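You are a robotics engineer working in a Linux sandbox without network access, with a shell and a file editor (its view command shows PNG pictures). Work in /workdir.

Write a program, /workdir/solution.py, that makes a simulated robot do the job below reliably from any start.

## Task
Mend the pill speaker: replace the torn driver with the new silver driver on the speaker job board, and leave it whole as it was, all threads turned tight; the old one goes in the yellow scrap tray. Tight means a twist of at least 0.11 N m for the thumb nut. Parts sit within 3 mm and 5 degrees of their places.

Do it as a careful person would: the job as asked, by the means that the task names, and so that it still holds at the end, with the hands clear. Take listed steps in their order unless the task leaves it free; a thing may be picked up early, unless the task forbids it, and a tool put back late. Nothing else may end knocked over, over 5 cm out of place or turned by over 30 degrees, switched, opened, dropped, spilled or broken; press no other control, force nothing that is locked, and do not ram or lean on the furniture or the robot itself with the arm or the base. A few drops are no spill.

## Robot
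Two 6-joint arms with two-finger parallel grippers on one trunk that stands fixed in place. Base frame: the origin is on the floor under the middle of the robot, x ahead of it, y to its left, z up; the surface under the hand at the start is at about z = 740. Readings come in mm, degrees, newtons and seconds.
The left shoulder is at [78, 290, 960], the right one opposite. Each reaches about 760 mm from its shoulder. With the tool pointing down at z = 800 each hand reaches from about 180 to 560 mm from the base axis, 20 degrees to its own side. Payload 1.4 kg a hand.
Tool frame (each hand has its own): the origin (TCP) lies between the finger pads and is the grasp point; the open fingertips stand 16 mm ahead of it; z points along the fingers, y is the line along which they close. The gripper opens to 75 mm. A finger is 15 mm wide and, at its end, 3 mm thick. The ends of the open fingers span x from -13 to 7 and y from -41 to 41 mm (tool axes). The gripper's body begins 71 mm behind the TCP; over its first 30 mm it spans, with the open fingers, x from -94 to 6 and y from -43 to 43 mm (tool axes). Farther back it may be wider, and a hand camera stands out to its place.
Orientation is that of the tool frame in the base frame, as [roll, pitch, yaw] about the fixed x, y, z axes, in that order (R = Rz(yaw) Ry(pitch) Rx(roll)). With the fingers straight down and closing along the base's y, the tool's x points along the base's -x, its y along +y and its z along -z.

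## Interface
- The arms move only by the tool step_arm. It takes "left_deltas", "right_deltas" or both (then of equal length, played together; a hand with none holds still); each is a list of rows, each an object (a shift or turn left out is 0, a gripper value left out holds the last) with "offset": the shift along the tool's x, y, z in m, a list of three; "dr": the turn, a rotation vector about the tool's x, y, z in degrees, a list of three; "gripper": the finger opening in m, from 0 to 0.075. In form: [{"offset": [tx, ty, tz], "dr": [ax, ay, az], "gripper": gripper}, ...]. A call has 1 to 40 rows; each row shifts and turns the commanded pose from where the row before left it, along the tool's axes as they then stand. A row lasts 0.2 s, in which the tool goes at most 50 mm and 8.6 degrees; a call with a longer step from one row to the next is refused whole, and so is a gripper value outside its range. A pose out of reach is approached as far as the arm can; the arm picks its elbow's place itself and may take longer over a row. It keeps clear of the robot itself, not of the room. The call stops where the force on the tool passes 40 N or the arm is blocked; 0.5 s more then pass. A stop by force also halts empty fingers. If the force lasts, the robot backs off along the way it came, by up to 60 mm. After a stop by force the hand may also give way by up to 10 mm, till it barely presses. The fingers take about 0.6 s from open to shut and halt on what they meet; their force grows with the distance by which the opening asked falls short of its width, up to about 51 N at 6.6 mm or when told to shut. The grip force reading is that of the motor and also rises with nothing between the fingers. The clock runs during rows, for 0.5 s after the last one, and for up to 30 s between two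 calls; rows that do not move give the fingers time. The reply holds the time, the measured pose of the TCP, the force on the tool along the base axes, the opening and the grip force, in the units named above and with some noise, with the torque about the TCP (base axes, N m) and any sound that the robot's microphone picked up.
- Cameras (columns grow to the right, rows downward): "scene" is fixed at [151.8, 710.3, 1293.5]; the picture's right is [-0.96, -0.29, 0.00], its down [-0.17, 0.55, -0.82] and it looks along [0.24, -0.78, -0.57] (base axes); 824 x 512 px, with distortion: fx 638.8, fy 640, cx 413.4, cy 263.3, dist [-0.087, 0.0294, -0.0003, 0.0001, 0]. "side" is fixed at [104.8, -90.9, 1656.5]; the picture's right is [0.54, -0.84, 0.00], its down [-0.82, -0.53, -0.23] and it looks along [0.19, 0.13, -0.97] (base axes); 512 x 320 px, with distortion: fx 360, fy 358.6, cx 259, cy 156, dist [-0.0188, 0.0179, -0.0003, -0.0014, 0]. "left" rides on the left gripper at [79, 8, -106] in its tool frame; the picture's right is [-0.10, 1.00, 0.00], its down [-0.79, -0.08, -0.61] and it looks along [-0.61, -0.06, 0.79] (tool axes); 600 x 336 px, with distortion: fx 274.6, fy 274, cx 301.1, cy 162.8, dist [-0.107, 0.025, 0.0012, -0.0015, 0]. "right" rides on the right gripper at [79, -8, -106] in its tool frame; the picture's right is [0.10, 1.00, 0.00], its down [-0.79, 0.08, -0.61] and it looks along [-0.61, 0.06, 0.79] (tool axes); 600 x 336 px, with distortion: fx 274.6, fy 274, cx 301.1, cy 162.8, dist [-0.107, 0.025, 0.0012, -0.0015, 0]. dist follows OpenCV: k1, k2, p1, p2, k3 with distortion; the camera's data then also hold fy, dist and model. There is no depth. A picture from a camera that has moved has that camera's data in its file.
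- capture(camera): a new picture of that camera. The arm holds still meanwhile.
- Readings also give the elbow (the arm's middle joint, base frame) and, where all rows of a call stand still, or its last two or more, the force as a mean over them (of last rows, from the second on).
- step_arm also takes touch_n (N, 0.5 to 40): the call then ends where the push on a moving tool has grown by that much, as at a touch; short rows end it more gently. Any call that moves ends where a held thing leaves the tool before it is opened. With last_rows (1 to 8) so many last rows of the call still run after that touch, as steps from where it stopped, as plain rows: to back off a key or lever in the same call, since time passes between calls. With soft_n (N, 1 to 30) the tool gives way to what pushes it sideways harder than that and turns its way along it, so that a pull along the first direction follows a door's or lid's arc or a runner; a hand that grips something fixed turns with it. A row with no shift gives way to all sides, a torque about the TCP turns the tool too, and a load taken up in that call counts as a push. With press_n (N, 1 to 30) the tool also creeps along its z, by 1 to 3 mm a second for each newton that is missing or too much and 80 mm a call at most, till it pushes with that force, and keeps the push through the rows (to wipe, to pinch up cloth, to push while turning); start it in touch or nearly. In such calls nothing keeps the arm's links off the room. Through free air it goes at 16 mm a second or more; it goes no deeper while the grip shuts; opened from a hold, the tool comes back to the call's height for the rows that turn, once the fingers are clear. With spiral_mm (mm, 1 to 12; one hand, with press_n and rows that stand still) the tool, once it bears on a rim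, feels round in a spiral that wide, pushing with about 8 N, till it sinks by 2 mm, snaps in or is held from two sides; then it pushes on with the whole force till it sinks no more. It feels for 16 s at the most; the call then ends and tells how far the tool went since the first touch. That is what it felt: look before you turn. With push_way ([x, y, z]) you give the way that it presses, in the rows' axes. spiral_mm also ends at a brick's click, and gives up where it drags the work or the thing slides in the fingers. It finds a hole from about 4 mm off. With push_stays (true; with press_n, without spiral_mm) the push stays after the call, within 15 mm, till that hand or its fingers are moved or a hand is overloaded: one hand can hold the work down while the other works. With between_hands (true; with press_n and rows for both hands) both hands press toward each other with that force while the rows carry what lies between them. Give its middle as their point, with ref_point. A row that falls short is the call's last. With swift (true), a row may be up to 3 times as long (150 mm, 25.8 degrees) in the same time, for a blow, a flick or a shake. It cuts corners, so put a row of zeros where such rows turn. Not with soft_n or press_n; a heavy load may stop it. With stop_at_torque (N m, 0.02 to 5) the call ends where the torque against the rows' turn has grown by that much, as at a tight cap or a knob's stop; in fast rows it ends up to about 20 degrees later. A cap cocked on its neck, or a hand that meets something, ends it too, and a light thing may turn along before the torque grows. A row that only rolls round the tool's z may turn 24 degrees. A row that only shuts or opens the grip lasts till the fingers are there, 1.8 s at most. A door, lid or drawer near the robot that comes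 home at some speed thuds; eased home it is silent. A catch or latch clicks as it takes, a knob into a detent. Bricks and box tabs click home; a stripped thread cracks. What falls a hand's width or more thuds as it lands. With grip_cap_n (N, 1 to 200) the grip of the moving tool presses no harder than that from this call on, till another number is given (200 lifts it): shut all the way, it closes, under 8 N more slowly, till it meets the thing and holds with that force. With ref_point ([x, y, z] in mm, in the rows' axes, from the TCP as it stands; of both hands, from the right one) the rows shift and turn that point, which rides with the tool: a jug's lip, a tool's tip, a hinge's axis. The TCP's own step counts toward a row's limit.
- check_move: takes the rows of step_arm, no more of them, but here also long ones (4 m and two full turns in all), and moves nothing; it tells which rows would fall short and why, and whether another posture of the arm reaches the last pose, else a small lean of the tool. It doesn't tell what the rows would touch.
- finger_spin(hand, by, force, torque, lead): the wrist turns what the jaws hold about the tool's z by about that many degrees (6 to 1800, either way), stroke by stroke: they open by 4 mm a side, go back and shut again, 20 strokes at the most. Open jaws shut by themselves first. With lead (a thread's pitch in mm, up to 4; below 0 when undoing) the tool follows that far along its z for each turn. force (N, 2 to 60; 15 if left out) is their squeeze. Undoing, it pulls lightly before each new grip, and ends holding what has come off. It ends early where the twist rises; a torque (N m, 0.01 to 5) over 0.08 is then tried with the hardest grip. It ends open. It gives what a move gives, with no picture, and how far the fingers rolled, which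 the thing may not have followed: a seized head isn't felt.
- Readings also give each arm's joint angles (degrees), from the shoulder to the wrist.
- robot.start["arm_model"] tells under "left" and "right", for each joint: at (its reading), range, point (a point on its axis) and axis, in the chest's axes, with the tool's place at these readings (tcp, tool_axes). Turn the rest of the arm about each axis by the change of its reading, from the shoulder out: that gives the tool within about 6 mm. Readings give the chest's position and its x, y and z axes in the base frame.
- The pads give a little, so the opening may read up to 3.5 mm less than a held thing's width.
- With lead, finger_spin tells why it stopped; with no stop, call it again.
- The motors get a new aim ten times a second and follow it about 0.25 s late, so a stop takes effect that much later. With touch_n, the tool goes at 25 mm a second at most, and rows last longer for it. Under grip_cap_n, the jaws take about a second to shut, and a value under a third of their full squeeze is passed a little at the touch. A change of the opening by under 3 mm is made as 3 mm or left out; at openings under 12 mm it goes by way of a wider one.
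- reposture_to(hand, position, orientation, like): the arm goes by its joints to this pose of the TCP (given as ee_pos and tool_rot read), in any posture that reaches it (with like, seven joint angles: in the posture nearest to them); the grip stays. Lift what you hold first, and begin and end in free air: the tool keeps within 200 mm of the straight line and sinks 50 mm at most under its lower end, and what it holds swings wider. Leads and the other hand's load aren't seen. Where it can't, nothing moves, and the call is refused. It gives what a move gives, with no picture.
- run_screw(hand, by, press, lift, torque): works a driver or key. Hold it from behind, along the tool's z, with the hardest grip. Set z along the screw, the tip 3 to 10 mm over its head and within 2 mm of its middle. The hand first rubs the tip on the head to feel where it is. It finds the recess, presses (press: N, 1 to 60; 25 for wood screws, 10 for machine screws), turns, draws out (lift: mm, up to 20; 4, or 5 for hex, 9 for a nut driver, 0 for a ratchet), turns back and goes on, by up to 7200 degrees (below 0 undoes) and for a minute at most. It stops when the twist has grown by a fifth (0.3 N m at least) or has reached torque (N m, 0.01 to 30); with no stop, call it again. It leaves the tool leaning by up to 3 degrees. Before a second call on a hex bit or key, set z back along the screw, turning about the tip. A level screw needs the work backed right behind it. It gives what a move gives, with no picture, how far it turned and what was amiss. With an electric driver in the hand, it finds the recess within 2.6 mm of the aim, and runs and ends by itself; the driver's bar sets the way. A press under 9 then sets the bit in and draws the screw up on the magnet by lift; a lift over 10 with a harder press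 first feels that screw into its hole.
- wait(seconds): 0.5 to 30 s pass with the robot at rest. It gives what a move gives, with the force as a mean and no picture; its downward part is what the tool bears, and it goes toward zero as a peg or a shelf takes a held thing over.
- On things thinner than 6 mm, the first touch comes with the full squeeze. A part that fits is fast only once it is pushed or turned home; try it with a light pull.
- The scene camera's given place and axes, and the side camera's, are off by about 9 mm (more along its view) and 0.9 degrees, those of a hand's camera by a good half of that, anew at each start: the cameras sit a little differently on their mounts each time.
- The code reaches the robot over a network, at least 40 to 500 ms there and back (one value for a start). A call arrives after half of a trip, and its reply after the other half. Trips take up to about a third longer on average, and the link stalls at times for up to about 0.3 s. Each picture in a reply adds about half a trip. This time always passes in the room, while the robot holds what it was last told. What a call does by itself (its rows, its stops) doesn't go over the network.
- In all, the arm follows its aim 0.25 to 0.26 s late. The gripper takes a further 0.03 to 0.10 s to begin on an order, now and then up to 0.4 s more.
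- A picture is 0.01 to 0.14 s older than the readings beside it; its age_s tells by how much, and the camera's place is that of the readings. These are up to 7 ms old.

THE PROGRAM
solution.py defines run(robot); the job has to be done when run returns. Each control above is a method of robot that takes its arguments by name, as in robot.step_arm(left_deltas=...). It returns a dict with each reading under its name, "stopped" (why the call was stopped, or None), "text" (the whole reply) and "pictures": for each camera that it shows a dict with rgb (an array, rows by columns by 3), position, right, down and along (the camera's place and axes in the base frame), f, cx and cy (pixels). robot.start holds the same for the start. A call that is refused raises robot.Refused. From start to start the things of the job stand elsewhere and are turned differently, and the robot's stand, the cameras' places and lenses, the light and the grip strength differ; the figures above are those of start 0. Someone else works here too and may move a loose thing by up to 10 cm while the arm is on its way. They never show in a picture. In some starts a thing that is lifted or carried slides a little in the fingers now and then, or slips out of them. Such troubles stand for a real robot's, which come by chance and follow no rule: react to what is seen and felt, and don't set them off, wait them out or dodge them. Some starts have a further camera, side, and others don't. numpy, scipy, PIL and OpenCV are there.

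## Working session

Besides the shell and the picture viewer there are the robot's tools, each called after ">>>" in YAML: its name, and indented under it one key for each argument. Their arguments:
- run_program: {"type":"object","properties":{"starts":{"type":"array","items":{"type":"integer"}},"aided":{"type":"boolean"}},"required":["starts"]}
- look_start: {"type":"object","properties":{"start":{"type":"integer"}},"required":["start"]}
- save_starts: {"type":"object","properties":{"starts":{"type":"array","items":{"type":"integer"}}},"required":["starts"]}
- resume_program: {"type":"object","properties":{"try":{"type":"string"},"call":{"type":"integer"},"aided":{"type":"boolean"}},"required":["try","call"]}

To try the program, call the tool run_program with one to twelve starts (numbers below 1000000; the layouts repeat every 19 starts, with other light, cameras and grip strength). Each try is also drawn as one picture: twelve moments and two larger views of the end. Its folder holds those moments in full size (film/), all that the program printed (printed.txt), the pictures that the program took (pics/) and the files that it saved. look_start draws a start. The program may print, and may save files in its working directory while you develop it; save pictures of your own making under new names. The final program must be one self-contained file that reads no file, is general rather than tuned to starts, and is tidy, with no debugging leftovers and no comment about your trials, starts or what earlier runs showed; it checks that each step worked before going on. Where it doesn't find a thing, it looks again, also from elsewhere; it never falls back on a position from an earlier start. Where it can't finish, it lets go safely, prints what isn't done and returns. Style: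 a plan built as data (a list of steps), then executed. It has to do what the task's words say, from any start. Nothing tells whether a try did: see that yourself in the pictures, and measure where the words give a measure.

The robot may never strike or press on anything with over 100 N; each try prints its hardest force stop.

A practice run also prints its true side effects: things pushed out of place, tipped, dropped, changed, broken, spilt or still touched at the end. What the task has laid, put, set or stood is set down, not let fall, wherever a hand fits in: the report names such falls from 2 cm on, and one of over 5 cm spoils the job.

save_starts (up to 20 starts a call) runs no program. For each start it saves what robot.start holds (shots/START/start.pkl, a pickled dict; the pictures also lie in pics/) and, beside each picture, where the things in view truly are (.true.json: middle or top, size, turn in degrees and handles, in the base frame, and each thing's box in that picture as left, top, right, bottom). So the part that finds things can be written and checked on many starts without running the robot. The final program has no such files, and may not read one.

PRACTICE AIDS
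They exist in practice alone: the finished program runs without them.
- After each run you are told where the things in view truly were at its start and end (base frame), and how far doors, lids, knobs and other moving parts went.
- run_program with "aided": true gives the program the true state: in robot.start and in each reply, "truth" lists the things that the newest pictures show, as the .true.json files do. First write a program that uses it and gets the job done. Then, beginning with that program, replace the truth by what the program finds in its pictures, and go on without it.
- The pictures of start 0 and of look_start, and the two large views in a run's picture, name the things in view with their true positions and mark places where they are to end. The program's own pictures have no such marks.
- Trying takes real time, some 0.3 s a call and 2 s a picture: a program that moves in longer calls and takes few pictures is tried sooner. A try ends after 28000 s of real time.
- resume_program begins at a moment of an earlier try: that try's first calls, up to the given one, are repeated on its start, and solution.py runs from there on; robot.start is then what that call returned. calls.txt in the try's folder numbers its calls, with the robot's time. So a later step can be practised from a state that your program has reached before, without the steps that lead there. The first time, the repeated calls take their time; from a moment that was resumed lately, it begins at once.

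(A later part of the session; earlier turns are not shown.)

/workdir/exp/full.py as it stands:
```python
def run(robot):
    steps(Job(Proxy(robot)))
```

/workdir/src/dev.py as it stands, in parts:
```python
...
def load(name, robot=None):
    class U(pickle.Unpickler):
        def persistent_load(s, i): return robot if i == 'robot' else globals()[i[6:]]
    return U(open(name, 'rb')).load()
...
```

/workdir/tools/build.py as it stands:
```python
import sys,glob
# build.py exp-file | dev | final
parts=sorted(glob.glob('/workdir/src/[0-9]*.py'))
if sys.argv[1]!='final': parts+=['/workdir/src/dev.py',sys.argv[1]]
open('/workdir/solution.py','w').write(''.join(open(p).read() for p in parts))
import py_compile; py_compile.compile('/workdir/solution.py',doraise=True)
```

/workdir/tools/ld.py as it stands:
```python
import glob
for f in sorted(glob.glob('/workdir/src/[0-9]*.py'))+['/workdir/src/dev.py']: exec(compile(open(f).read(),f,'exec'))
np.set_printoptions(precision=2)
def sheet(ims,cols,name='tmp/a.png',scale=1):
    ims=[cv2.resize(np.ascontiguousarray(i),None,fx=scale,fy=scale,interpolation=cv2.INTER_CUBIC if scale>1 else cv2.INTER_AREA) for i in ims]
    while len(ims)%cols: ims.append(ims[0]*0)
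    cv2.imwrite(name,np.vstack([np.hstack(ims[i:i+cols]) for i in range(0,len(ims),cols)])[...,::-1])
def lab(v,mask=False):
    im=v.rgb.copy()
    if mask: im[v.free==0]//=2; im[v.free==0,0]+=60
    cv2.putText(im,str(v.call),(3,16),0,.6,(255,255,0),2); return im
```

```bash
cd /workdir && cat src/60_skills.py
```

```text
# ---------------------------------------------------------------- handling

SWEEP = np.cumsum([0, 8, 16] + [22] * 8 + [16, 10, 5, 2.0])
SWEEP = SWEEP / SWEEP[-1]
HALF_STROKE, PITCH, THREAD = 108, 0.8, 5.0
TIGHT = 0.2     # N m


class Hands(Planner):
    """Taking, setting down and fitting parts."""

    def pick(self, part, way):
        """Look at a part, grip it and lift it free."""
        arm, housed = way.arm, self.housed(part)
        for _ in range(3):
            before = self.where(part)
            self.travel(arm, raised(before @ way.grasp, part.hover), grip=part.opening)
            self.see(arm.look(), self.speaker if part.seated else part)
            if norm(gap(before, self.where(part))[:2]) < 6:
                break
        pose = self.where(part)
        goal, on_board = pose @ way.grasp, part.tips <= 0 and not housed
        drop = part.hover - 14 if part.size[2] > 30 else 18
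        arm.approach(raised(goal, drop), 1.5, drop)
        arm.onward(arm.pose[2, 3] - goal[2, 3] + 6 * on_board, 5)
        if norm(gap(goal, arm.pose)[:3]) > 3.5:
            arm.move(raised(goal, -4 * on_board), speed=3, free=False)
        if arm.pose[2, 3] - goal[2, 3] > 5:
            raise Trouble(f"the fingers meet something beside the {part.name}")
        self.close_on(arm, part)
        part.held = inv(arm.pose) @ pose
        part.held[1, 3] -= placed(part.held, [0, 0, part.tips + 8])[1]
        if part.round and on_board and tilt_of(-goal) < 5:
            part.held[2, 3] = 16
        arm.part, part.seated = part, False
        self.see_held(arm, fresh=True)
        arm.load[2] = part.weight
        arm.move(raised(arm.pose, part.entry + 12 if housed else 8 if part is self.speaker else 16), speed=4, free=False)

    @staticmethod
    def close_on(arm, part):
        arm.grip(0, part.force)
        if not -3.5 < arm.width - part.across < 2:
            raise Trouble(f"the fingers missed the {part.name}")

    def let_go(self, arm, part):
        """Ease the push, open and rise."""
        arm.load[:] = 0
        arm.part = part.held = None
        arm.send(arm.pushing(arm.joints, 0 * UP) + [{"gripper": min(75, part.across + 10) / 1000}], rest=0)
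        tool = arm.pose
        arm.move(raised(tool, part.size[2] - part.tips + 12), speed=8, rest=0)
        arm.move(raised(tool, part.hover + 3), grip=part.opening)

    def settle(self, part):
        """The part needs no spot kept for it any more."""
        part.spot, self.pending = None, [other for other in self.pending if other is not part]

    def put(self, arm, spot, host=None):
        """Set the held part down at a pose, on the board or in a host."""
        part = arm.part
        self.travel(arm, raised(spot @ inv(part.held), 10 if part is self.speaker else 22))
        view, shown = self.see_held(arm)
        if host is not None:
            before = host.pose
            self.see(view, host)
            spot = levelled(host.pose @ inv(before) @ spot, spot[2, 3])
        goal = spot @ inv(part.held)
        arm.move(raised(goal, 8), speed=6)
        arm.load[2] = -1.5
        arm.move(raised(goal, -2), speed=3, free=False)
        if arm.pose[2, 3] - goal[2, 3] > (8 if shown else 18):
            self.clutter.append((spot, np.array(part.size[:2]) / 2, self.where(part)[2, 3]))
            raise Trouble(f"something lies under the {part.name}")
        part.pose = levelled(self.where(part), spot[2, 3])
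        self.settle(part)
        self.let_go(arm, part)
        if not self.sees(arm.look(), part):
            self.visit(arm, part)

    def set_aside(self, arm):
        """Set the held part down where it can be taken up again."""
        part = arm.part
        taker = {"held": Way(EASY, arm, inv(part.held), None)}
        way = self.resting_place(part, taker, part is not self.speaker and self.givers(part) or taker)
        if way is None:
            raise Trouble(f"there is no room for the {part.name}")
        self.put(arm, way.pose)

    def fetch(self, part):
        """Take a part so that it can go where it belongs, changing hand or grasp on the board if need be."""
        for _ in range(3):
            takers, givers = self.takers(part), self.givers(part)
            way = self.direct(takers, givers)
            relay = self.resting_place(part, takers, givers) if way is None or way.ease < 6 else None
            if way is not None and (relay is None or relay.ease < way.ease + 4):
                self.pick(part, way)
                return way
            if relay is None:
                break
            self.pick(part, relay)
            self.set_aside(relay.arm)
        raise Trouble(f"no hand can bring the {part.name} to its place")

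    def carry_speaker(self, place):
        (way,), ease = self.carries(place[None])
        if ease[0] < -10:
            raise Trouble("no hand can move the speaker")
        self.pick(self.speaker, way)
        self.put(way.arm, place)

    @staticmethod
    def wiggle(arm, middle, radius):
        """Push the held part down lightly while it circles; the ends of a long one also swing to and fro."""
        angles = np.linspace(0, 4 * np.pi if arm.part.long else 2 * np.pi, 1 if not radius else 25 if arm.part.long else 13)
        swings = np.degrees(radius / STUD_X) * np.sin(1.5 * angles) * arm.part.long
        arm.load[2] = arm.part.weight - 3
        arm.move(*at(radius * np.cos(angles), radius * np.sin(angles)) @ middle @ at(yaw=swings), speed=3, free=False)

    def insert(self, arm, seat, entry):
        """Lower the held part onto a pose in the housing; it is free of the housing entry mm higher."""
        part, clear = arm.part, max(entry + 8, STUD_TOP + 12 - seat[2, 3])

        def goal():
            return self.speaker.pose @ seat @ inv(part.held)

        def height():
            return arm.pose[2, 3] - goal()[2, 3]

        for _ in range(4):
            hover = raised(goal(), clear)
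            if abs(wrapped(heading_of(hover) - yaw_of(self.speaker.pose), 180)) < 45 and not part.round:
                aside = max((hover @ at(-10, side * 62, -10) for side in (1, -1)), key=lambda pose: arm.solve(pose)[1])
            else:
                aside = hover @ at(-16 - part.size[1] / 2, 0, -10)
            self.travel(arm, aside)
            view, shown = self.see_held(arm)
            if not shown:
                raise Trouble(f"the {part.name} has moved in the fingers")
            self.see(view, self.speaker)
            arm.move(raised(goal(), clear + 5), speed=15)
            arm.approach(raised(goal(), entry + 4), 0.5, entry + 4)
            planned = goal()
            self.see_held(arm)
            if norm(gap(planned, goal())[:2]) > 2:
                arm.approach(raised(goal(), entry + 4), 0.5, entry + 4)
            arm.onward(height() + 3)
            for radius in (0, 1.2, 2.2, 3.2):
                if height() > part.slack:
                    self.wiggle(arm, raised(goal(), height()), radius)
            if height() < part.slack:
                return
            arm.load[2] = part.weight
            arm.move(raised(arm.pose, 15), speed=5, free=False)
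        raise Trouble(f"the {part.name} doesn't go into its place")

    def fit(self, part):
        """Fetch a part, put it into its seat and see that it sits there."""
        way = self.fetch(part)
        arm, seat = way.arm, part.seat @ at(yaw=90 * round(yaw_of(inv(self.speaker.pose @ part.seat) @ way.pose) / 90))
        self.insert(arm, seat, part.entry)
        arm.load[2] = part.weight - 5
        arm.move(self.speaker.pose @ seat @ inv(part.held), speed=3, free=False)
        part.pose = self.where(part)
        if part is self.grille:
            arm.part, part.held, part.seated = None, None, True
            self.press(arm)
            return self.let_go(arm, part)
        self.let_go(arm, part)
        found = self.match(arm.look(), part, self.speaker.pose @ seat, (3, 3, 2, 2, 2, 3))
        if found is not None:
            part.pose = found
        if found is None or not self.sits(part):
            raise Trouble(f"the {part.name} doesn't sit right")

    # -- the grille

    @staticmethod
    def press(arm):
        joints = arm.joints
        for force in (12, 22, 31, 15, 2):
            arm.send(arm.pushing(joints, -force * UP))

    def draw_apart(self, holder, puller, along):
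        """Push down with one hand and draw up with the other, harder and harder; returns whether the grille came."""
        joints, start = {arm: arm.joints for arm in self.arms}, puller.pose

        def forces(pull, outward):
            return {holder: -min(pull + 8, 33) * UP - pull * outward * along, puller: pull * (UP + outward * along)}

        outward = next((share for share in (0.04, 0.16, 0.28) if self.keep_clear(joints, forces(32, share - 0.04))), 0.42)
        for pull in range(8, 33, 3):
            came = self.push_both(joints, forces(pull, outward)) or puller.pose[2, 3] > start[2, 3] + 3.5 + 0.3 * pull
            if came:
                break
        joints[puller] = puller.solve(raised(start, 8 * came))[0]
        self.push_both(joints, {holder: 0 * UP, puller: 3 * came * UP})
        return came

    def pull_grille(self):
        """One hand keeps the housing down while the other draws the grille off; returns that arm."""
        grille, (_, holder, _) = self.grille, self.pull()
        puller = holder.other
        self.visit(self.worker, self.speaker)
        frame = levelled(self.pull()[2], BOARD)
        self.park(puller)
        for arm, over, pose in ((holder, HOLD_OUT, frame @ HOLD), (puller, raised(PULL, 45), frame @ PULL)):
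            self.cross(arm, frame @ over, grip=75)
            arm.approach(frame @ raised(over, -8), 2, 30)
            arm.move(pose, speed=10, free=False)
            if norm(gap(pose, arm.pose)[:3]) > 7:
                raise Trouble("the fingers meet something beside the speaker")
        for arm in (holder, puller):
            self.close_on(arm, grille)
        before = puller.pose
        if not self.draw_apart(holder, puller, frame[:3, 0]):
            raise Trouble("the grille doesn't come off")
        holder.grip(75)
        holder.move(frame @ HOLD_OUT, speed=12, free=False)
        self.park(holder)
        puller.load[2] = grille.weight
        for height in (20, 50):
            puller.move(raised(before, height), speed=6, free=False)
            if puller.pose[2, 3] < before[2, 3] + height - 9:
                puller.move(before, speed=4, free=False)
                raise Trouble("the housing comes up with the grille")
        grille.held, grille.seated, puller.part = inv(before) @ self.where(grille), False, grille
        return puller

    def press_home(self):
        """See how high the ends of the grille stand, and press on it till it is down."""
        arm, speaker = self.worker, self.speaker
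        for _ in range(5):
            self.visit(arm, speaker)
            ends = placed(speaker.pose, [[100, 0, 0], [-100, 0, 0]])[:, 2] - BOARD
            if ends.max() < 2:
                return
            spot = placed(speaker.pose, [np.clip(15 * (ends[0] - ends[1]), -60, 60), 0, 76])
            goal = hand_at(*spot, arm.bearing(spot))
            self.travel(arm, raised(goal, 25), grip=0)
            arm.move(raised(goal, -3), speed=5, free=False)
            self.press(arm)
            arm.move(raised(goal, 30), speed=8)
        raise Trouble("the grille doesn't go home")

    # -- nuts

    def nut_centre(self, nut):
        return placed(self.where(nut), [0, 0, 18 + np.clip(nut.rise, 0, THREAD)])

    def stroke(self, arm, nut, swing, grip, step=None, **options):
        """Set the grip, then turn the hand about a nut till it is so far off the arm's bearing, swiftly or by steps."""
        centre = self.nut_centre(nut)
        facing = arm.bearing(centre)
        first = wrapped(heading_of(arm.pose) - facing)
        shares = np.linspace(0, 1, int(abs(swing - first) / step) + 2) if step else SWEEP
        if grip < nut.across:
            nut.rise += PITCH * (swing - first) / 360
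            end = np.r_[nut.home - nut.walk, self.nut_centre(nut)[2]]
        else:
            end = centre + nut.landing
        poses = hand_at(*(centre + np.outer(shares, end - centre)).T, facing + first + (swing - first) * shares)
        if arm.solve(poses)[1].min() < -12:
            self.place = None
            raise Trouble(f"the {nut.name} is out of reach")
        rows, arm.unsure = [{"gripper": grip / 1000}] + arm.rows(arm.lead(poses)[1:], swift=not step), True
        return arm.send(rows, rest=0, **(options if step else {"swift": True}))

    def see_nut(self, arm, nut):
        """See a nut on its stud; the speaker is taken to have moved with it."""
        guess = raised(self.where(nut), np.clip(nut.rise, 0, THREAD))
        pose = self.match(arm.look(), nut, guess, (3, 3, 0.01, 0, 0, 0))
        if pose is None:
            raise Trouble(f"the {nut.name} isn't on its stud")
        self.speaker.pose = at(*(pose - guess)[:2, 3]) @ self.speaker.pose

    def over_nut(self, arm, nut, swing):
        """Put the open fingers round a nut on its stud."""
        facing = arm.bearing(self.nut_centre(nut))
        self.travel(arm, hand_at(*self.nut_centre(nut) + [0, 0, 45], facing), grip=36)
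        self.see(arm.look(), self.speaker)
        arm.move(hand_at(*self.nut_centre(nut) + [0, 0, 27], facing + swing))
        self.see_nut(arm, nut)
        goal = hand_at(*self.nut_centre(nut), facing + swing)
        nut.begin(goal)
        arm.move(raised(goal, 12), goal, speed=8)

    def swing_back(self, arm, nut, swing):
        """Open, turn back and see the nut again; learn from it how to land on the nut and leave it in its place."""
        self.stroke(arm, nut, swing, 36)
        self.see_nut(arm, nut)
        centre = self.nut_centre(nut)
        nut.landing = np.clip(nut.landing - 0.6 * (arm.pose[:3, 3] - centre), -6, 6)
        nut.walk = np.clip(nut.walk + 0.4 * (centre[:2] - nut.home), -7, 7)

    def comes_off(self, arm, nut):
        """Lift the gripped nut, and see whether the plate stays behind."""
        here, speaker = arm.pose, self.speaker
        held = inv(here) @ at(*here[:2, 3], self.nut_centre(nut)[2] - 18)
        self.see(arm.look(), speaker)
        for lift in (26, 34):
            arm.move(raised(here, lift), speed=5, free=False)
            view = arm.look()
            view.hide(placed(view.tool @ held, nut.hull()), 4)
            pose = self.match(view, speaker, speaker.pose)
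            if arm.pose[2, 3] > here[2, 3] + 16:
                if pose is None or norm(gap(speaker.pose, pose)[:3]) > 5 or arm.width < nut.across - 2.5:
                    break
                nut.held, nut.seated, arm.part = held, False, nut
                self.see_held(arm, fresh=True)
                return True
        arm.move(here, speed=4, free=False)
        return False

    def unscrew(self, nut):
        """Turn a nut off its stud; returns the arm that holds it."""
        arm = self.worker
        self.over_nut(arm, nut, -HALF_STROKE)
        for _ in range(18):
            self.stroke(arm, nut, HALF_STROKE, 17)
            if nut.rise > THREAD and self.comes_off(arm, nut):
                return arm
            self.swing_back(arm, nut, -HALF_STROKE)
        raise Trouble(f"the {nut.name} doesn't come off")

    def start_nut(self, nut):
        """Fetch a nut, set it on its stud and turn it onto the thread under a light push."""
        arm = self.fetch(nut).arm
        heading = arm.bearing((self.speaker.pose @ nut.seat)[:3, 3]) + HALF_STROKE - 8
        self.insert(arm, nut.seat @ at(z=THREAD, yaw=heading - heading_of(self.speaker.pose @ inv(nut.held))), THREAD)
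        arm.load[2], arm.part = -2, None
        nut.held, nut.seated, nut.rise = None, True, THREAD
        nut.begin(self.where(nut))
        self.stroke(arm, nut, -HALF_STROKE, 17, 7)
        arm.load[2] = 0

    def screw(self, nut):
        """Turn a nut down its stud till it is tight."""
        arm, idle = self.worker, [0.1]
        if nut.seated:
            self.over_nut(arm, nut, HALF_STROKE)
        else:
            self.start_nut(nut)
            self.swing_back(arm, nut, HALF_STROKE)
        for _ in range(20):
            if nut.rise > 0.95:
                self.stroke(arm, nut, -HALF_STROKE, 17)
                idle.append(arm.twist)
            else:
                arm.grip(0, 40)
                if self.stroke(arm, nut, 32 - HALF_STROKE, 0, 5, stop_at_torque=0.1) and self.tighten(arm, np.median(idle)):
                    self.let_go(arm, nut)
                    return self.see_nut(arm, nut)
            self.swing_back(arm, nut, HALF_STROKE)
        raise Trouble(f"the {nut.name} doesn't get tight")

    @staticmethod
    def tighten(arm, idle):
        """Turn on in small steps till the twist is there."""
        for _ in range(8):
            start = arm.pose
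            arm.send(arm.rows(arm.lead([start @ at(yaw=turn) for turn in (0, 2, 4)])[1:]))
            if arm.twist - idle > TIGHT:
                return True
        return False
```

```bash
cd /workdir && python tools/build.py exp/full.py && ls runs/042_start3 | head -30 && cat tools/lg.sh && cat tools/cr.py && python - <<'E'
import json
print(json.dumps(json.load(open('shots/3/pics/000_scene.true.json')))[:2500])
E
```

```text
calls.txt
end.pkl
film
film.png
fits.pkl
log.txt
moves.pkl
pics
printed.txt
s00.pkl
s01.pkl
s02.pkl
s03.pkl
s04.pkl
s05.pkl
s06.pkl
s07.pkl
s08.pkl
s09.pkl
s10.pkl
solution.py
views.pkl
#!/bin/bash
# lg.sh run from-step [to-step] : log without nut-stroke and cal lines
sed -n "/^==== s$2/,/^==== s${3:-xx}/p" runs/$1/log.txt | grep -v 'None ..[a-z]* joints allow\| cal \| nut  \[\|^    T:\|^====\|stops so far: ., the hardest at .. N.\]' | cut -c1-${W:-170} | tr -s " " | head -${N:-60}
# cr.py run x y z half cols calls(lo-hi)
exec(open('tools/ld.py').read())
import sys
run=sys.argv[1]; p=np.array(list(map(float,sys.argv[2:5]))); half=int(sys.argv[5]); lo,hi=map(int,sys.argv[7].split('-'))
ims=[]
for v in views(run):
    if lo<=v.call<=hi and v.shows(v.pixels(p)):
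        im=crop(cv2.resize(v.rgb,None,fx=3,fy=3,interpolation=cv2.INTER_CUBIC),v,p,half); im=np.ascontiguousarray(im)
        cv2.putText(im,'%d %s'%(v.call,v.arm[0]),(3,16),0,.6,(255,255,0),2); ims.append(im)
sheet(ims[:12],int(sys.argv[6]))
{"time_s": 0.0, "things": [{"name": "pill speaker housing", "centre": [501.0, 98.0, 776.0], "size": [230.0, 58.0, 55.0], "yaw": -69.0, "tilt": 0, "foot_top_z": [749.0, 804.0], "box": [370, 255, 437, 329]}, {"name": "silver driver", "centre": [461.0, 424.0, 762.0], "size": [46.0, 46.0, 25.0], "yaw": -14.0, "tilt": 0, "foot_top_z": [749.0, 774.0], "box": [435, 415, 462, 442]}, {"name": "pill speaker grille", "centre": [501.0, 98.0, 790.0], "size": [230.0, 58.0, 38.0], "yaw": -69.0, "tilt": 0, "foot_top_z": [771.0, 809.0], "box": [369, 232, 437, 325]}, {"name": "yellow scrap tray", "top": [509.0, -87.0, 753.0], "size": [90.0, 76.0], "yaw": 89.0}, {"name": "parts rest", "centre": [358.0, 151.0, 756.0], "size": [60.0, 116.0, 14.0], "yaw": -91.0, "tilt": 0, "foot_top_z": [749.0, 763.0], "box": [445, 284, 507, 316]}, {"name": "speaker job board", "centre": [453.0, 149.0, 744.0], "size": [660.0, 330.0, 9.0], "yaw": -91.0, "tilt": 0, "foot_top_z": [740.0, 749.0], "box": [341, 184, 548, 477]}, {"name": "solder reel", "centre": [331.0, -240.0, 754.0], "size": [54.0, 54.0, 28.0], "yaw": -85.0, "tilt": 0, "foot_top_z": [740.0, 768.0], "box": [448, 154, 457, 157]}, {"name": "scrap tray", "centre": [509.0, -87.0, 759.0], "size": [100.0, 85.0, 20.0], "yaw": -91.0, "tilt": 0, "foot_top_z": [749.0, 769.0], "box": [368, 199, 410, 238]}, {"name": "solder reel", "centre": [331.0, -326.0, 754.0], "size": [54.0, 54.0, 28.0], "yaw": -94.0, "tilt": 0, "foot_top_z": [740.0, 768.0], "box": [438, 130, 460, 153]}, {"name": "flux tin", "centre": [331.0, -410.0,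 755.0], "size": [51.0, 51.0, 30.0], "yaw": -90.0, "tilt": 0, "foot_top_z": [740.0, 770.0], "box": [434, 109, 454, 131]}]}
```

>>> run_program:
  starts: [1,6,7,8,9,10,12,13]
  aided: true

```text
start 1: the program ran to its end; ended at 352 s after 164 calls; force stops 0; side effects: pill grille is still touched; picture: runs/045_start1/film.png
truly, at the start (base frame, mm): pill speaker housing middle [526.0, 89.0, 776.0], turned -63.0 degrees; silver driver middle [494.0, 327.0, 762.0], turned -148.0 degrees; pill speaker grille middle [526.0, 89.0, 790.0], turned -63.0 degrees; yellow scrap tray top [521.0, -138.0, 753.0], turned 90.0 degrees; parts rest middle [368.0, 98.0, 756.0], turned -90.0 degrees; solder reel middle [331.0, -290.0, 754.0], turned -85.0 degrees; speaker job board middle [463.0, 98.0, 744.0], turned -90.0 degrees; scrap tray middle [521.0, -138.0, 759.0], turned -90.0 degrees; solder reel middle [331.0, -376.0, 754.0], turned -94.0 degrees; flux tin middle [331.0, -460.0, 755.0], turned -90.0 degrees; wooden caddy middle [571.0, -380.0, 762.0], turned -90.0 degrees
truly, at the end (base frame, mm): pill speaker housing middle [459.0, 15.0, 776.0], turned -171.0 degrees; silver driver middle [494.0, 327.0, 762.0], turned -148.0 degrees; silver driver middle [412.0, 7.0, 775.0], turned -171.0 degrees; driver gasket middle [459.0, 15.0, 787.0], turned -171.0 degrees; clamp plate middle [459.0, 15.0, 796.0], turned -171.0 degrees; thumb nut middle [551.0, 30.0, 799.0], turned -171.0 degrees; thumb nut middle [367.0, 0.0, 799.0], turned -171.0 degrees; pill speaker grille middle [460.0, -1.0, 827.0], turned -168.0 degrees; torn driver middle [507.0, 23.0, 775.0], turned -171.0 degrees; yellow scrap tray top [521.0, -138.0, 753.0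], turned 90.0 degrees; parts rest middle [368.0, 98.0, 756.0], turned -90.0 degrees; speaker job board middle [463.0, 98.0, 744.0], turned -90.0 degrees; scrap tray middle [521.0, -138.0, 759.0], turned -90.0 degrees; solder reel middle [331.0, -290.0, 754.0], turned -85.0 degrees; speaker leaflet middle [770.0, 54.0, 873.0], turned -91.0 degrees; solder reel middle [331.0, -376.0, 754.0], turned -94.0 degrees
    trouble: the right arm is held back
    trouble: the right arm is held back
    trouble: the right arm is held back
FAILED at 4 pull the grille off call 164

start 6: the program ran to its end; ended at 2028 s after 818 calls; force stops 0; side effects: none; picture: runs/045_start6/film.png
truly, at the start (base frame, mm): pill speaker housing middle [521.0, 153.0, 776.0], turned -102.0 degrees; silver driver middle [417.0, 238.0, 762.0], turned -165.0 degrees; pill speaker grille middle [521.0, 153.0, 790.0], turned -102.0 degrees; yellow scrap tray top [521.0, -95.0, 753.0], turned 90.0 degrees; parts rest middle [366.0, 140.0, 756.0], turned -90.0 degrees; speaker job board middle [461.0, 140.0, 744.0], turned -90.0 degrees; solder reel middle [331.0, -240.0, 754.0], turned -85.0 degrees; scrap tray middle [521.0, -95.0, 759.0], turned -90.0 degrees; solder reel middle [331.0, -326.0, 754.0], turned -94.0 degrees
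truly, at the end (base frame, mm): pill speaker housing middle [518.0, 155.0, 776.0], turned -101.0 degrees; silver driver middle [528.0, 202.0, 775.0], turned 169.0 degrees; pill speaker grille middle [518.0, 155.0, 790.0], turned -101.0 degrees; yellow scrap tray top [522.0, -95.0, 753.0], turned 90.0 degrees; solder reel middle [331.0, -326.0, 754.0], turned -94.0 degrees; flux tin middle [331.0, -410.0, 755.0], turned -90.0 degrees; solder reel middle [331.0, -240.0, 754.0], turned -85.0 degrees; parts rest middle [366.0, 140.0, 756.0], turned -90.0 degrees; speaker job board middle [461.0, 140.0, 744.0], turned -90.0 degrees; wooden caddy middle [571.0, -330.0, 762.0], turned -90.0 degrees; scrap tray middle [522.0, -95.0, 759.0], turned -90.0 degrees
    trouble: the left arm fell short of its rows
    trouble: the gasket doesn't sit right
    trouble: the plate doesn't sit right
DONE call 818 t 2028.3

start 7: the program ran to its end; ended at 1260 s after 569 calls; force stops 0; side effects: none; picture: runs/045_start7/film.png
truly, at the start (base frame, mm): pill speaker housing middle [375.0, 89.0, 776.0], turned -95.0 degrees; silver driver middle [279.0, 300.0, 762.0], turned -154.0 degrees; pill speaker grille middle [375.0, 89.0, 790.0], turned -95.0 degrees; yellow scrap tray top [298.0, -128.0, 753.0], turned 173.0 degrees; scrap tray middle [298.0, -128.0, 759.0], turned -7.0 degrees; parts rest middle [217.0, 50.0, 756.0], turned -90.0 degrees; speaker job board middle [312.0, 50.0, 744.0], turned -90.0 degrees; solder reel middle [181.0, -340.0, 754.0], turned -85.0 degrees; speaker leaflet middle [611.0, 50.0, 873.0], turned -85.0 degrees; blue cloth middle [597.0, 384.0, 762.0], its own corners [[616.0, 322.0, 741.0], [536.0, 291.0,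 758.0], [568.0, 447.0, 741.0], [738.0, 339.0, 760.0]], 19% lying open; solder reel middle [181.0, -426.0, 754.0], turned -94.0 degrees
truly, at the end (base frame, mm): pill speaker housing middle [373.0, 89.0, 776.0], turned -97.0 degrees; silver driver middle [379.0, 137.0, 775.0], turned 174.0 degrees; pill speaker grille middle [373.0, 89.0, 791.0], turned -96.0 degrees; torn driver middle [301.0, -127.0, 766.0], turned -159.0 degrees; yellow scrap tray top [298.0, -128.0, 753.0], turned 173.0 degrees; solder reel middle [181.0, -340.0, 754.0], turned -85.0 degrees; solder reel middle [181.0, -426.0, 754.0], turned -94.0 degrees; wooden caddy middle [421.0, -430.0, 762.0], turned -90.0 degrees; scrap tray middle [298.0, -128.0, 759.0], turned -7.0 degrees; parts rest middle [217.0, 50.0, 756.0], turned -90.0 degrees; speaker job board middle [312.0, 50.0, 744.0], turned -90.0 degrees; blue cloth middle [597.0, 384.0, 762.0], its own corners [[616.0, 322.0, 741.0], [536.0, 291.0, 758.0], [568.0, 447.0, 741.0], [738.0, 339.0, 760.0]], 19% lying open
DONE call 569 t 1260.1

start 8: the program ran to its end; ended at 1533 s after 828 calls; force stops 0; side effects: none; picture: runs/045_start8/film.png
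truly, at the start (base frame, mm): pill speaker housing middle [415.0, 34.0, 776.0], turned -79.0 degrees; silver driver middle [354.0, 247.0, 762.0], turned 63.0 degrees; pill speaker grille middle [415.0, 34.0, 790.0], turned -79.0 degrees; yellow scrap tray top [250.0, -116.0, 753.0], turned 54.0 degrees; scrap tray middle [250.0, -116.0, 759.0], turned -126.0 degrees; speaker job board middle [312.0, -7.0, 744.0], turned -89.0 degrees; parts rest middle [217.0, -8.0, 756.0], turned -89.0 degrees; solder reel middle [181.0, -390.0, 754.0], turned -85.0 degrees; speaker leaflet middle [613.0, -61.0, 873.0], turned -95.0 degrees; solder reel middle [181.0, -476.0, 754.0], turned -94.0 degrees; wooden caddy middle [421.0, -480.0, 762.0], turned -90.0 degrees; blue cloth middle [597.0, 334.0, 762.0], its own corners [[616.0, 272.0, 741.0], [536.0, 241.0, 758.0], [568.0, 397.0, 741.0], [738.0, 289.0, 760.0]], 19% lying open
truly, at the end (base frame, mm): pill speaker housing middle [420.0, 32.0, 776.0], turned -79.0 degrees; silver driver middle [412.0, 80.0, 775.0], turned -167.0 degrees; silver driver middle [430.0, -15.0, 775.0], turned -79.0 degrees; driver gasket middle [421.0, 32.0, 788.0], turned -79.0 degrees; clamp plate middle [421.0, 33.0, 797.0], turned -79.0 degrees; thumb nut middle [403.0, 124.0, 801.0], turned -39.0 degrees; thumb nut middle [438.0, -59.0, 799.0], turned -146.0 degrees; pill speaker grille middle [420.0, 32.0, 790.0], turned -79.0 degrees; torn driver middle [253.0, -122.0, 766.0], turned 144.0 degrees; yellow scrap tray top [251.0, -116.0, 753.0], turned 54.0 degrees; solder reel middle [181.0, -390.0, 754.0], turned -85.0 degrees; solder reel middle [181.0, -476.0, 754.0], turned -94.0 degrees; scrap tray middle [251.0, -116.0, 759.0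], turned -126.0 degrees; wooden caddy middle [421.0, -480.0, 762.0], turned -90.0 degrees; flux tin middle [181.0, -560.0, 755.0], turned -90.0 degrees; parts rest middle [217.0, -8.0, 756.0], turned -89.0 degrees
    trouble: the arms stopped in row 6 (left hand): the arm was blocked
    trouble: the right arm stopped in row 9 (right hand): the held thing left the tool
    trouble: the speaker isn't where it was
DONE call 828 t 1532.8

start 9: the program ran to its end; ended at 1243 s after 589 calls; force stops 0; side effects: none; picture: runs/045_start9/film.png
truly, at the start (base frame, mm): pill speaker housing middle [418.0, 62.0, 776.0], turned -98.0 degrees; silver driver middle [407.0, 256.0, 762.0], turned 23.0 degrees; pill speaker grille middle [418.0, 62.0, 790.0], turned -98.0 degrees; yellow scrap tray top [266.0, -34.0, 753.0], turned 62.0 degrees; speaker job board middle [308.0, 98.0, 744.0], turned -92.0 degrees; parts rest middle [213.0, 102.0, 756.0], turned -92.0 degrees; scrap tray middle [266.0, -34.0, 759.0], turned -118.0 degrees; solder reel middle [181.0, -290.0, 754.0], turned -85.0 degrees; speaker leaflet middle [629.0, 17.0, 873.0], turned -91.0 degrees; solder reel middle [181.0, -376.0, 754.0], turned -94.0 degrees; wooden caddy middle [421.0, -380.0, 762.0], turned -90.0 degrees
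truly, at the end (base frame, mm): pill speaker housing middle [413.0, 62.0, 776.0], turned -98.0 degrees; silver driver middle [420.0, 109.0, 775.0], turned -98.0 degrees; pill speaker grille middle [413.0, 62.0, 790.0], turned -98.0 degrees; torn driver middle [266.0, -39.0, 766.0], turned -58.0 degrees; yellow scrap tray top [266.0, -34.0, 753.0], turned 62.0 degrees; solder reel middle [181.0, -290.0, 754.0], turned -85.0 degrees; solder reel middle [181.0, -376.0, 754.0], turned -94.0 degrees; flux tin middle [181.0, -460.0, 755.0], turned -90.0 degrees; wooden caddy middle [421.0, -380.0, 762.0], turned -90.0 degrees; parts rest middle [213.0, 102.0, 756.0], turned -92.0 degrees; speaker job board middle [308.0, 98.0, 744.0], turned -92.0 degrees; scrap tray middle [266.0, -34.0, 759.0], turned -118.0 degrees; blue cloth middle [597.0, 434.0, 762.0], its own corners [[616.0, 372.0, 741.0], [536.0, 341.0, 758.0], [568.0, 497.0, 741.0], [738.0, 389.0, 760.0]], 19% lying open
    trouble: the left arm stopped in row 6 (left hand): the held thing left the tool
DONE call 589 t 1242.9

start 10: the program ran to its end; ended at 656 s after 262 calls; force stops 0; side effects: pill grille is still touched; picture: runs/045_start10/film.png
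truly, at the start (base frame, mm): pill speaker housing middle [415.0, 349.0, 776.0], turned -94.0 degrees; silver driver middle [577.0, 414.0, 762.0], turned -157.0 degrees; pill speaker grille middle [415.0, 349.0, 790.0], turned -94.0 degrees; yellow scrap tray top [558.0, 112.0, 753.0], turned -45.0 degrees; parts rest middle [369.0, 158.0, 756.0], turned -89.0 degrees; speaker job board middle [464.0, 160.0, 744.0], turned -89.0 degrees; scrap tray middle [558.0, 112.0, 759.0], turned 135.0 degrees; solder reel middle [331.0, -240.0, 754.0], turned -85.0 degrees; solder reel middle [331.0, -326.0, 754.0], turned -94.0 degrees
truly, at the end (base frame, mm): pill speaker housing middle [371.0, 9.0, 776.0], turned -119.0 degrees; silver driver middle [577.0, 414.0, 762.0], turned -157.0 degrees; silver driver middle [348.0, -33.0, 775.0], turned -119.0 degrees; driver gasket middle [371.0, 9.0, 787.0], turned -119.0 degrees; clamp plate middle [371.0, 9.0, 796.0], turned -119.0 degrees; thumb nut middle [326.0, -73.0, 799.0], turned -119.0 degrees; pill speaker grille middle [480.0, 238.0, 778.0], turned -89.0 degrees; yellow scrap tray top [558.0, 112.0, 753.0], turned -45.0 degrees; speaker job board middle [464.0, 160.0, 744.0], turned -89.0 degrees; scrap tray middle [558.0, 112.0, 759.0], turned 135.0 degrees; parts rest middle [369.0, 158.0, 756.0], turned -89.0 degrees; speaker leaflet middle [768.0, 32.0, 873.0], turned -88.0 degrees; blue cloth middle [747.0, 484.0, 762.0], its own corners [[766.0, 422.0, 741.0], [685.0, 392.0, 758.0], [718.0, 547.0, 741.0], [888.0, 439.0, 760.0]], 19% lying open
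    trouble: the left arm is held back
    trouble: the left arm is held back
    trouble: the right arm is held back
FAILED at 4 pull the grille off call 262

start 12: the program ran to its end; ended at 1238 s after 609 calls; force stops 0; side effects: none; picture: runs/045_start12/film.png
truly, at the start (base frame, mm): pill speaker housing middle [467.0, 118.0, 776.0], turned -84.0 degrees; silver driver middle [528.0, 341.0, 762.0], turned 134.0 degrees; pill speaker grille middle [467.0, 118.0, 790.0], turned -84.0 degrees; yellow scrap tray top [366.0, -2.0, 753.0], turned -88.0 degrees; parts rest middle [308.0, 147.0, 756.0], turned -87.0 degrees; speaker job board middle [402.0, 151.0, 744.0], turned -87.0 degrees; scrap tray middle [366.0, -2.0, 759.0], turned 92.0 degrees; solder reel middle [281.0, -240.0, 754.0], turned -85.0 degrees; solder reel middle [281.0, -326.0, 754.0], turned -94.0 degrees; flux tin middle [281.0, -410.0, 755.0], turned -90.0 degrees; wooden caddy middle [521.0, -330.0, 762.0], turned -90.0 degrees
truly, at the end (base frame, mm): pill speaker housing middle [466.0, 117.0, 776.0], turned -84.0 degrees; silver driver middle [461.0, 164.0, 775.0], turned -174.0 degrees; pill speaker grille middle [466.0, 117.0, 790.0], turned -85.0 degrees; torn driver middle [361.0, -2.0, 766.0], turned 34.0 degrees; yellow scrap tray top [366.0, -2.0, 753.0], turned -88.0 degrees; solder reel middle [281.0, -326.0, 754.0], turned -94.0 degrees; flux tin middle [281.0, -410.0, 755.0], turned -90.0 degrees; solder reel middle [281.0, -240.0, 754.0], turned -85.0 degrees; parts rest middle [308.0, 147.0, 756.0], turned -87.0 degrees; speaker job board middle [403.0, 151.0, 744.0], turned -87.0 degrees; wooden caddy middle [521.0, -330.0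, 762.0], turned -90.0 degrees; scrap tray middle [366.0, -2.0, 759.0], turned 92.0 degrees
    trouble: the first nut isn't where it was
DONE call 609 t 1238.0

start 13: the program ran to its end; ended at 513 s after 236 calls; force stops 0; side effects: pill grille is still touched; picture: runs/045_start13/film.png
truly, at the start (base frame, mm): pill speaker housing middle [408.0, 75.0, 776.0], turned -95.0 degrees; silver driver middle [417.0, 285.0, 762.0], turned 111.0 degrees; pill speaker grille middle [408.0, 75.0, 790.0], turned -95.0 degrees; yellow scrap tray top [287.0, -31.0, 753.0], turned -94.0 degrees; scrap tray middle [287.0, -31.0, 759.0], turned 86.0 degrees; speaker job board middle [309.0, 88.0, 744.0], turned -91.0 degrees; parts rest middle [214.0, 90.0, 756.0], turned -91.0 degrees; solder reel middle [181.0, -290.0, 754.0], turned -85.0 degrees; speaker leaflet middle [628.0, 60.0, 873.0], turned -90.0 degrees; solder reel middle [181.0, -376.0, 754.0], turned -94.0 degrees; wooden caddy middle [421.0, -380.0, 762.0], turned -90.0 degrees; flux tin middle [181.0, -460.0, 755.0], turned -90.0 degrees
truly, at the end (base frame, mm): pill speaker housing middle [403.0, 80.0, 776.0], turned -104.0 degrees; silver driver middle [417.0, 285.0, 762.0], turned 111.0 degrees; silver driver middle [391.0, 34.0, 775.0], turned -104.0 degrees; driver gasket middle [403.0, 80.0, 787.0], turned -104.0 degrees; clamp plate middle [403.0, 80.0, 796.0], turned -104.0 degrees; thumb nut middle [426.0, 170.0, 799.0], turned -104.0 degrees; thumb nut middle [380.0, -10.0, 799.0], turned -104.0 degrees; pill speaker grille middle [316.0, 154.0, 781.0], turned -90.0 degrees; torn driver middle [415.0, 127.0, 775.0], turned -104.0 degrees; yellow scrap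 tray top [287.0, -31.0, 753.0], turned -94.0 degrees; speaker job board middle [309.0, 88.0, 744.0], turned -91.0 degrees; parts rest middle [214.0, 90.0, 756.0], turned -91.0 degrees; scrap tray middle [287.0, -31.0, 759.0], turned 86.0 degrees; solder reel middle [181.0, -290.0, 754.0], turned -85.0 degrees; solder reel middle [181.0, -376.0, 754.0], turned -94.0 degrees; flux tin middle [181.0, -460.0, 755.0], turned -90.0 degrees
    trouble: the housing comes up with the grille
    trouble: the left arm is held back
    trouble: the left arm is held back
FAILED at 4 pull the grille off call 236
```

```bash
cd /workdir
N=40 W=200 tools/lg.sh 045_start1 04; echo; N=50 W=200 tools/lg.sh 045_start10 04
```

```text
# pull the grille off
 reallot c126 t259
 -> 10.999999999999979 cpu 5.6
 pull_grille c126 t259
 c129 l speaker [499.1 182.1 748.8] 74.5 d [ 0. -0.6 -0.2 0. -0.1 0.3] ag 0.00
 ! 140 check_move None ['every row is in reach']
 ! 146 step_arm None ['heard: pop']
 put c152 t334 right [455.7 -7.8 749. ] -0
 c153 reset right lag [-0.8 3.8 2.2 4.6 0.6 3. ]
 TROUBLE the right arm is held back @ take_out:1872/set_aside:1550/put:1524/travel:929/cross:948/move:679/followed:691
 regroup c154 t339
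 c154 reset left lag [ 0. -0.3 -0.6 0.4 0.6 0.4]
 c155 reset right lag [-0. 0.4 0.2 0.6 -0. 0.5]
 put c157 t342 right [425.7 -7.5 749. ] -15
 c158 reset right lag [ 0.7 3.3 2.9 9.3 -1.3 1.1]
 TROUBLE the right arm is held back @ free_hands:1930/set_aside:1550/put:1524/travel:929/cross:948/move:679/followed:691
 regroup c159 t345
 c159 reset left lag [-0.2 -0.4 0.4 -0. 0.2 0. ]
 c160 reset right lag [ 0.1 0.4 0.2 1. -0.2 0. ]
 put c162 t348 right [425.7 -7.5 749. ] 15
 c163 reset right lag [ 0.3 2.8 1.9 6.5 -4.5 -0.9]
 TROUBLE the right arm is held back @ free_hands:1930/set_aside:1550/put:1524/travel:929/cross:948/move:679/followed:691

# pull the grille off
 reallot c134 t332
 -> 18.663543465089234 cpu 2.5
 pull_grille c134 t332
 c137 l speaker [370.9 8.6 749.1] 61.1 d [-0.7 0.6 0.1 0. 0. -0. ] ag 0.00
 ! 144 step_arm None ['left hand out of reach, approached as far as the arm can: row 28 (row 28: the arm would meet the other arm; short by 16.0 mm and 0.0 degrees)']
 ! 145 step_arm None ['left hand out of reach, approached as far as the arm can: row 7 (row 7: the arm would meet the other arm; short by 4.0 mm and 0.0 degrees)']
 c145 reset left lag [ 0.7 3. 3.1 -4.1 1.3 1.6]
 TROUBLE the left arm is held back @ take_out:1863/pull_grille:1671/approach:707/followed:691
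 regroup c147 t377
 c147 reset left lag [ 0.3 0.2 2.8 -3.6 0. 0.2]
 c150 reset right lag [ 0.4 1.2 -0.6 -0.9 0.5 0.6]
 search c153 t385 speaker
 c155 reset left lag [ 1.1 1.1 5. -4.1 0.8 1.5]
 c158 l speaker [371.6 8. 749.4] 61.0 d [ 0.7 -0.6 0.4 0. -0.1 -0. ] ag 0.00
 -> True cpu 0.2 [371.6 8. 749.4] 61
 search c158 t398 new driver
 -> True cpu 0.6 [577.4 415.4 749.8] 23
 survey c160 t403
 reallot c181 t442
 -> 19.38847637224272 cpu 2.7
 pull_grille c181 t442
 c184 l speaker [370.4 7.9 749.2] 60.9 d [-1.2 -0.1 0.2 0.1 0. -0.1] ag 0.00
 ! 189 step_arm None ['left hand out of reach, approached as far as the arm can: row 27 (row 27: the arm would meet the other arm; short by 10.0 mm and 4.0 degrees)']
 c189 reset left lag [ 1. 6.4 -4.7 3.3 -2.4 -5.5]
 TROUBLE the left arm is held back @ take_out:1863/pull_grille:1670/cross:948/move:679/followed:691
 regroup c191 t476
 c191 reset left lag [ 0.2 4.1 -2.6 1.3 -0.6 -4.2]
 c194 reset right lag [ 0.2 0.9 0. -1.2 0.3 0.7]
 search c197 t485 speaker
 c199 reset left lag [ 0.5 2.3 1.8 -3.3 -0.7 -2.8]
 c202 l speaker [370.9 7.5 748.6] 61.0 d [ 0.5 -0.5 -0.4 -0.2 -0. 0. ] ag 0.00
 -> True cpu 0.2 [370.9 7.5 748.6] 61
 search c202 t498 new driver
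 -> True cpu 0.5 [577.6 415.5 749.9] 23
 survey c204 t502
 c207 reset left lag [-0.2 2.1 -2.7 1.3 0.8 -0.4]
 reallot c227 t544
 -> 3.566824979288647 cpu 33.1
 pull_grille c227 t544
 c230 l speaker [370. 7.7 749. ] 60.9 d [-0.9 0.2 0. 0.1 0.1 -0.1] ag 0.00
 ! 240 check_move None ['right hand would fall short: row 5, 6, 7, 8 (row 5: the arm would meet the other arm; short by 10.0 mm and 2.0 degrees; no clear posture reaches the last pose from here)']
 ! 241 check_move None ['right hand would fall short: row 6, 7, 8 (row 6: the arm would meet the other arm; short by 3.0 mm and 1.0 degrees; no clear posture reaches the last pose from here)']
 ! 242 check_move None ['left hand would fall short: row 4 (row 4: the arm would meet the other arm; short by 19.0 mm and 4.0 degrees; another posture of the arm reaches the last pose)', 'right hand
 ! 250 step_arm None ['heard: pop']
 put c256 t644 right [471. 235. 749.] 91
 c258 r grille (held) NONE
 c259 reset right lag [ 0.1 4. -4.2 3.8 1.8 -0.4]
 c261 reset right lag [-0.1 3. -1.9 2.8 1.3 0. ]
 TROUBLE the right arm is held back @ take_out:1872/set_aside:1550/put:1531/move:679/followed:693/followed:691
```

```bash
cd /workdir && N=70 W=200 tools/lg.sh 045_start13 04; cat tools/mv.py
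```

```text
# pull the grille off
 reallot c136 t305
 -> 16.0 cpu 3.3
 pull_grille c136 t305
 c139 l speaker [401.3 73.5 748.8] 73.6 d [ 0.2 0.1 -0.2 -0.1 0.1 -0. ] ag 0.00
 ! 150 check_move None ['left hand would fall short: row 4 (row 4: the arm would meet the other arm; short by 26.0 mm and 4.0 degrees; another posture of the arm reaches the last pose)', 'right hand
 ! 151 check_move None ['every row is in reach']
 ! 156 step_arm None ['heard: pop']
 ! 157 step_arm None ['heard: snap']
 TROUBLE the housing comes up with the grille @ _run_code:88/<module>:75/take_out:1863/pull_grille:1688
 regroup c162 t373
 c162 reset left lag [ 0.4 1.1 1.1 -2.1 -1.8 0.5]
 c164 reset right lag [-0. 0.7 -0.7 0.4 0.4 -0.4]
 search c166 t379 speaker
 c168 l speaker [400.3 81.2 748.7] 74.6 d [-1. 7.7 -0.3 -0. -0.1 1. ] ag 0.00
 -> True cpu 0.2 [400.3 81.2 748.7] 75
 search c168 t384 new driver
 -> True cpu 0.5 [416.8 286.5 749.5] 20
 survey c170 t387
 reallot c191 t420
 -> 16.0 cpu 3.0
 pull_grille c191 t420
 c194 l speaker [400.4 80.5 748.8] 74.5 d [ 0.1 -0.7 -0.2 -0. 0.2 -0.1] ag 0.00
 ! 205 check_move None ['left hand would fall short: row 4 (row 4: the arm would meet the other arm; short by 25.0 mm and 4.0 degrees; another posture of the arm reaches the last pose)', 'right hand
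 ! 206 check_move None ['every row is in reach']
 ! 214 step_arm None ['heard: pop']
 put c220 t490 left [313.5 158.5 749. ] 90
 c222 l grille (held) NONE
 c223 reset left lag [ 0.5 1.5 1. -2.6 3.9 0.6]
 c225 reset left lag [ 0.4 1.3 0.9 -2.2 4.2 0.5]
 TROUBLE the left arm is held back @ take_out:1872/set_aside:1550/put:1531/move:679/followed:693/followed:691
 regroup c226 t500
 c226 reset left lag [ 0.2 0.1 0.3 -0.3 0.3 0.2]
 c228 reset right lag [ 0. 0.6 -0.5 0.7 0.5 -0.3]
 put c230 t505 left [313.5 158.5 749. ] 90
 c232 l grille (held) NONE
 c233 reset left lag [ 0.4 1.4 1.1 -2.1 3.3 -0. ]
 c235 reset left lag [ 0.3 1.4 0.9 -1.7 3.4 0.5]
 TROUBLE the left arm is held back @ regroup:1934/free_hands:1930/set_aside:1550/put:1531/move:679/followed:693/followed:691
# mv.py run first last
import sys
exec(open('tools/ld.py').read())
np.set_printoptions(precision=1)
for m in load('runs/%s/moves.pkl'%sys.argv[1]):
    if int(sys.argv[2])<=m['call']<=int(sys.argv[3]):
        print(m['call'],'t%.0f'%m['t'],m['arm'][0],'n%d'%m['n'],m['pose'][:3,3],'h%.0f tilt%.0f'%(heading_of(m['pose']),tilt_of(-m['pose'])),'q',m['q'].round(),'lag',m['aim']-m['q'],'F',np.round(m['F']),'Mz',m['M'][2],'w',m['w'],m['who'].split('/',1)[-1][-32:],m['stop'] or '')
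```

```bash
cd /workdir && python tools/mv.py 045_start1 130 164 | cut -c1-230 | tr -s ' '; ls runs/045_start1/film; grep -n "pull\|choose_place\| -> .*worker" runs/045_start1/log.txt | head
```

```text
130 t284 l n21 [515.8 254.7 830.4] h-105 tilt30 q [ 0. 48. 70. 66. 61. -105.] lag [-0. 1.9 -0.6 -0.1 -0.8 -0.7] F [ 0. -1. 2.] Mz 0.02 w 74.9 pull_grille/cross 
131 t286 l n7 [517.3 254. 823. ] h-105 tilt30 q [ 0. 49. 70. 65. 61. -105.] lag [ 0.4 1.5 0.1 -0.5 0.6 0.5] F [-0. 1. 2.] Mz -0.07 w 74.9 pull_grille/approach 
132 t289 l n7 [517.4 251.9 822.7] h-106 tilt30 q [ 1. 49. 69. 65. 61. -106.] lag [ 0.3 1.2 0.4 -0.9 0.5 0.6] F [-2. 1. 2.] Mz -0.04 w 74.9 pull_grille/approach 
133 t291 l n8 [507.8 219.9 766. ] h-105 tilt30 q [ 5. 51. 80. 50. 61. -100.] lag [ 0.2 1.6 0. -0.3 -1.1 0.2] F [0. 1. 2.] Mz -0.04 w 74.9 pull_grille 
134 t296 r n21 [487.4 138.7 835.7] h74 tilt48 q [ 40. 55. 66. 16. 64. -22.] lag [ 0.4 1. 0.1 -1.1 -0.8 -0.5] F [-1. -2. 1.] Mz -0.08 w 75.0 pull_grille/cross 
135 t299 r n8 [491.1 141.1 838.4] h74 tilt49 q [ 40. 55. 66. 14. 64. -22.] lag [ 0.5 1.6 0.5 -1. 0.6 0.9] F [ 1. -2. 3.] Mz 0.07 w 75.0 pull_grille/approach 
136 t301 r n8 [488. 144.6 836.6] h74 tilt49 q [ 41. 55. 66. 14. 64. -21.] lag [ 0.4 1.5 0.7 -1. 0.5 0.7] F [-1. -4. 3.] Mz 0.05 w 75.0 pull_grille/approach 
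137 t303 r n5 [488.3 144.8 799.7] h75 tilt49 q [ 40. 59. 68. 9. 63. -22.] lag [-0.4 1.2 1. -1.2 -0.7 -0.7] F [-0. 1. 3.] Mz -0.04 w 75.0 pull_grille 
138 t305 l n1 [507.5 220.1 764.8] h-105 tilt30 q [ 5. 51. 80. 49. 61. -100.] lag [ 0.2 1.6 -0.2 0. -1. 0.1] F [-0. -0. 4.] Mz -0.04 w 57.9 pull_grille/close_on/grip 
139 t307 r n1 [488.1 145. 799.4] h75 tilt49 q [ 40. 59. 68. 9. 63. -22.] lag [-0.4 1.1 1.1 -1.2 -0.4 -0.5] F [-1. -1. 3.] Mz -0.16 w 57.3 pull_grille/close_on/grip 
148 t321 l n1 [507.1 219.5 766.5] h-104 tilt30 q [ 5. 51. 80. 50. 60. -99.] lag [ 0.2 0.2 -0.2 -0.4 0.2 -0.4] F [-2. 0. -1.] Mz 0.04 w 74.9 pull_grille/grip 
149 t324 l n8 [519.8 253.8 833.1] h-105 tilt30 q [ 0. 49. 68. 66. 61. -106.] lag [-0.1 -1.4 -0.8 0.3 0.4 -0.5] F [-0. -1. -3.] Mz 0.02 w 74.9 pull_grille 
150 t330 l n23 [270.2 321.1 961.5] h0 tilt1 q [ -5. -9. 116. 68. 90. -3.] lag [ 0. 0. -1.2 0.6 0.5 0.5] F [ 2. -0. -2.] Mz -0.02 w 74.9 park/cross 
151 t331 r n5 [493.7 157.8 833.7] h76 tilt53 q [ 41. 57. 66. 8. 62. -22.] lag [ 0.2 1.2 0.6 3.2 2.2 -0.4] F [-3. -2. 2.] Mz 0.0 w 57.1 pull_grille 
152 t334 r n6 [491. 150.5 854.2] h75 tilt51 q [ 40. 54. 64. 15. 63. -22.] lag [-0.4 -2.4 -1.2 1.6 0.9 0.3] F [ 0. 0. -5.] Mz 0.07 w 57.1 pull_grille 
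153 t338 r n16 [431.4 24.6 839.1] h3 tilt55 q [ 49. 30. 114. -12. 123. 36.] lag [-0.8 3.3 1.8 3.5 0.9 3. ] F [-3. -0. 9.] Mz 0.63 w 57.1 travel/cross 
157 t342 r n1 [432.6 24.9 841.2] h3 tilt56 q [ 49. 30. 114. -12. 123. 36.] lag [-0. -0. -0. 0.1 -0.1 0. ] F [-0. 0. 1.] Mz 0.05 w 57.1 free_hands/grip 
158 t344 r n7 [424.5 39. 843.9] h-15 tilt57 q [ 54. 34. 105. 5. 135. 62.] lag [ 0.6 2.8 2.5 8.4 -0.8 1.2] F [4. 2. 6.] Mz 0.6 w 57.1 travel/cross 
162 t348 r n1 [426.1 41.2 846.7] h-16 tilt57 q [ 54. 34. 104. 4. 135. 62.] lag [ 0. -0. 0.2 -0.2 -0.1 -0.2] F [-0. -1. 0.] Mz -0.01 w 57.1 free_hands/grip 
163 t351 r n10 [421. -5.2 838.9] h11 tilt59 q [ 46. 25. 128. -28. 116. 25.] lag [ 0.2 2.3 1.5 5.4 -4.2 -0.8] F [ 1. -0. 6.] Mz -0.23 w 57.3 travel/cross 
00_0s.png
01_20s.png
02_42s.png
03_63s.png
04_86s.png
05_128s.png
06_144s.png
07_173s.png
08_209s.png
09_252s.png
10_307s.png
11_352s.png
20:  choose_place c58 t102
21:    -> [504.9 179.4] 74 worker left holder left cpu 22.0
47:# pull the grille off
50:  pull_grille c126 t259
```

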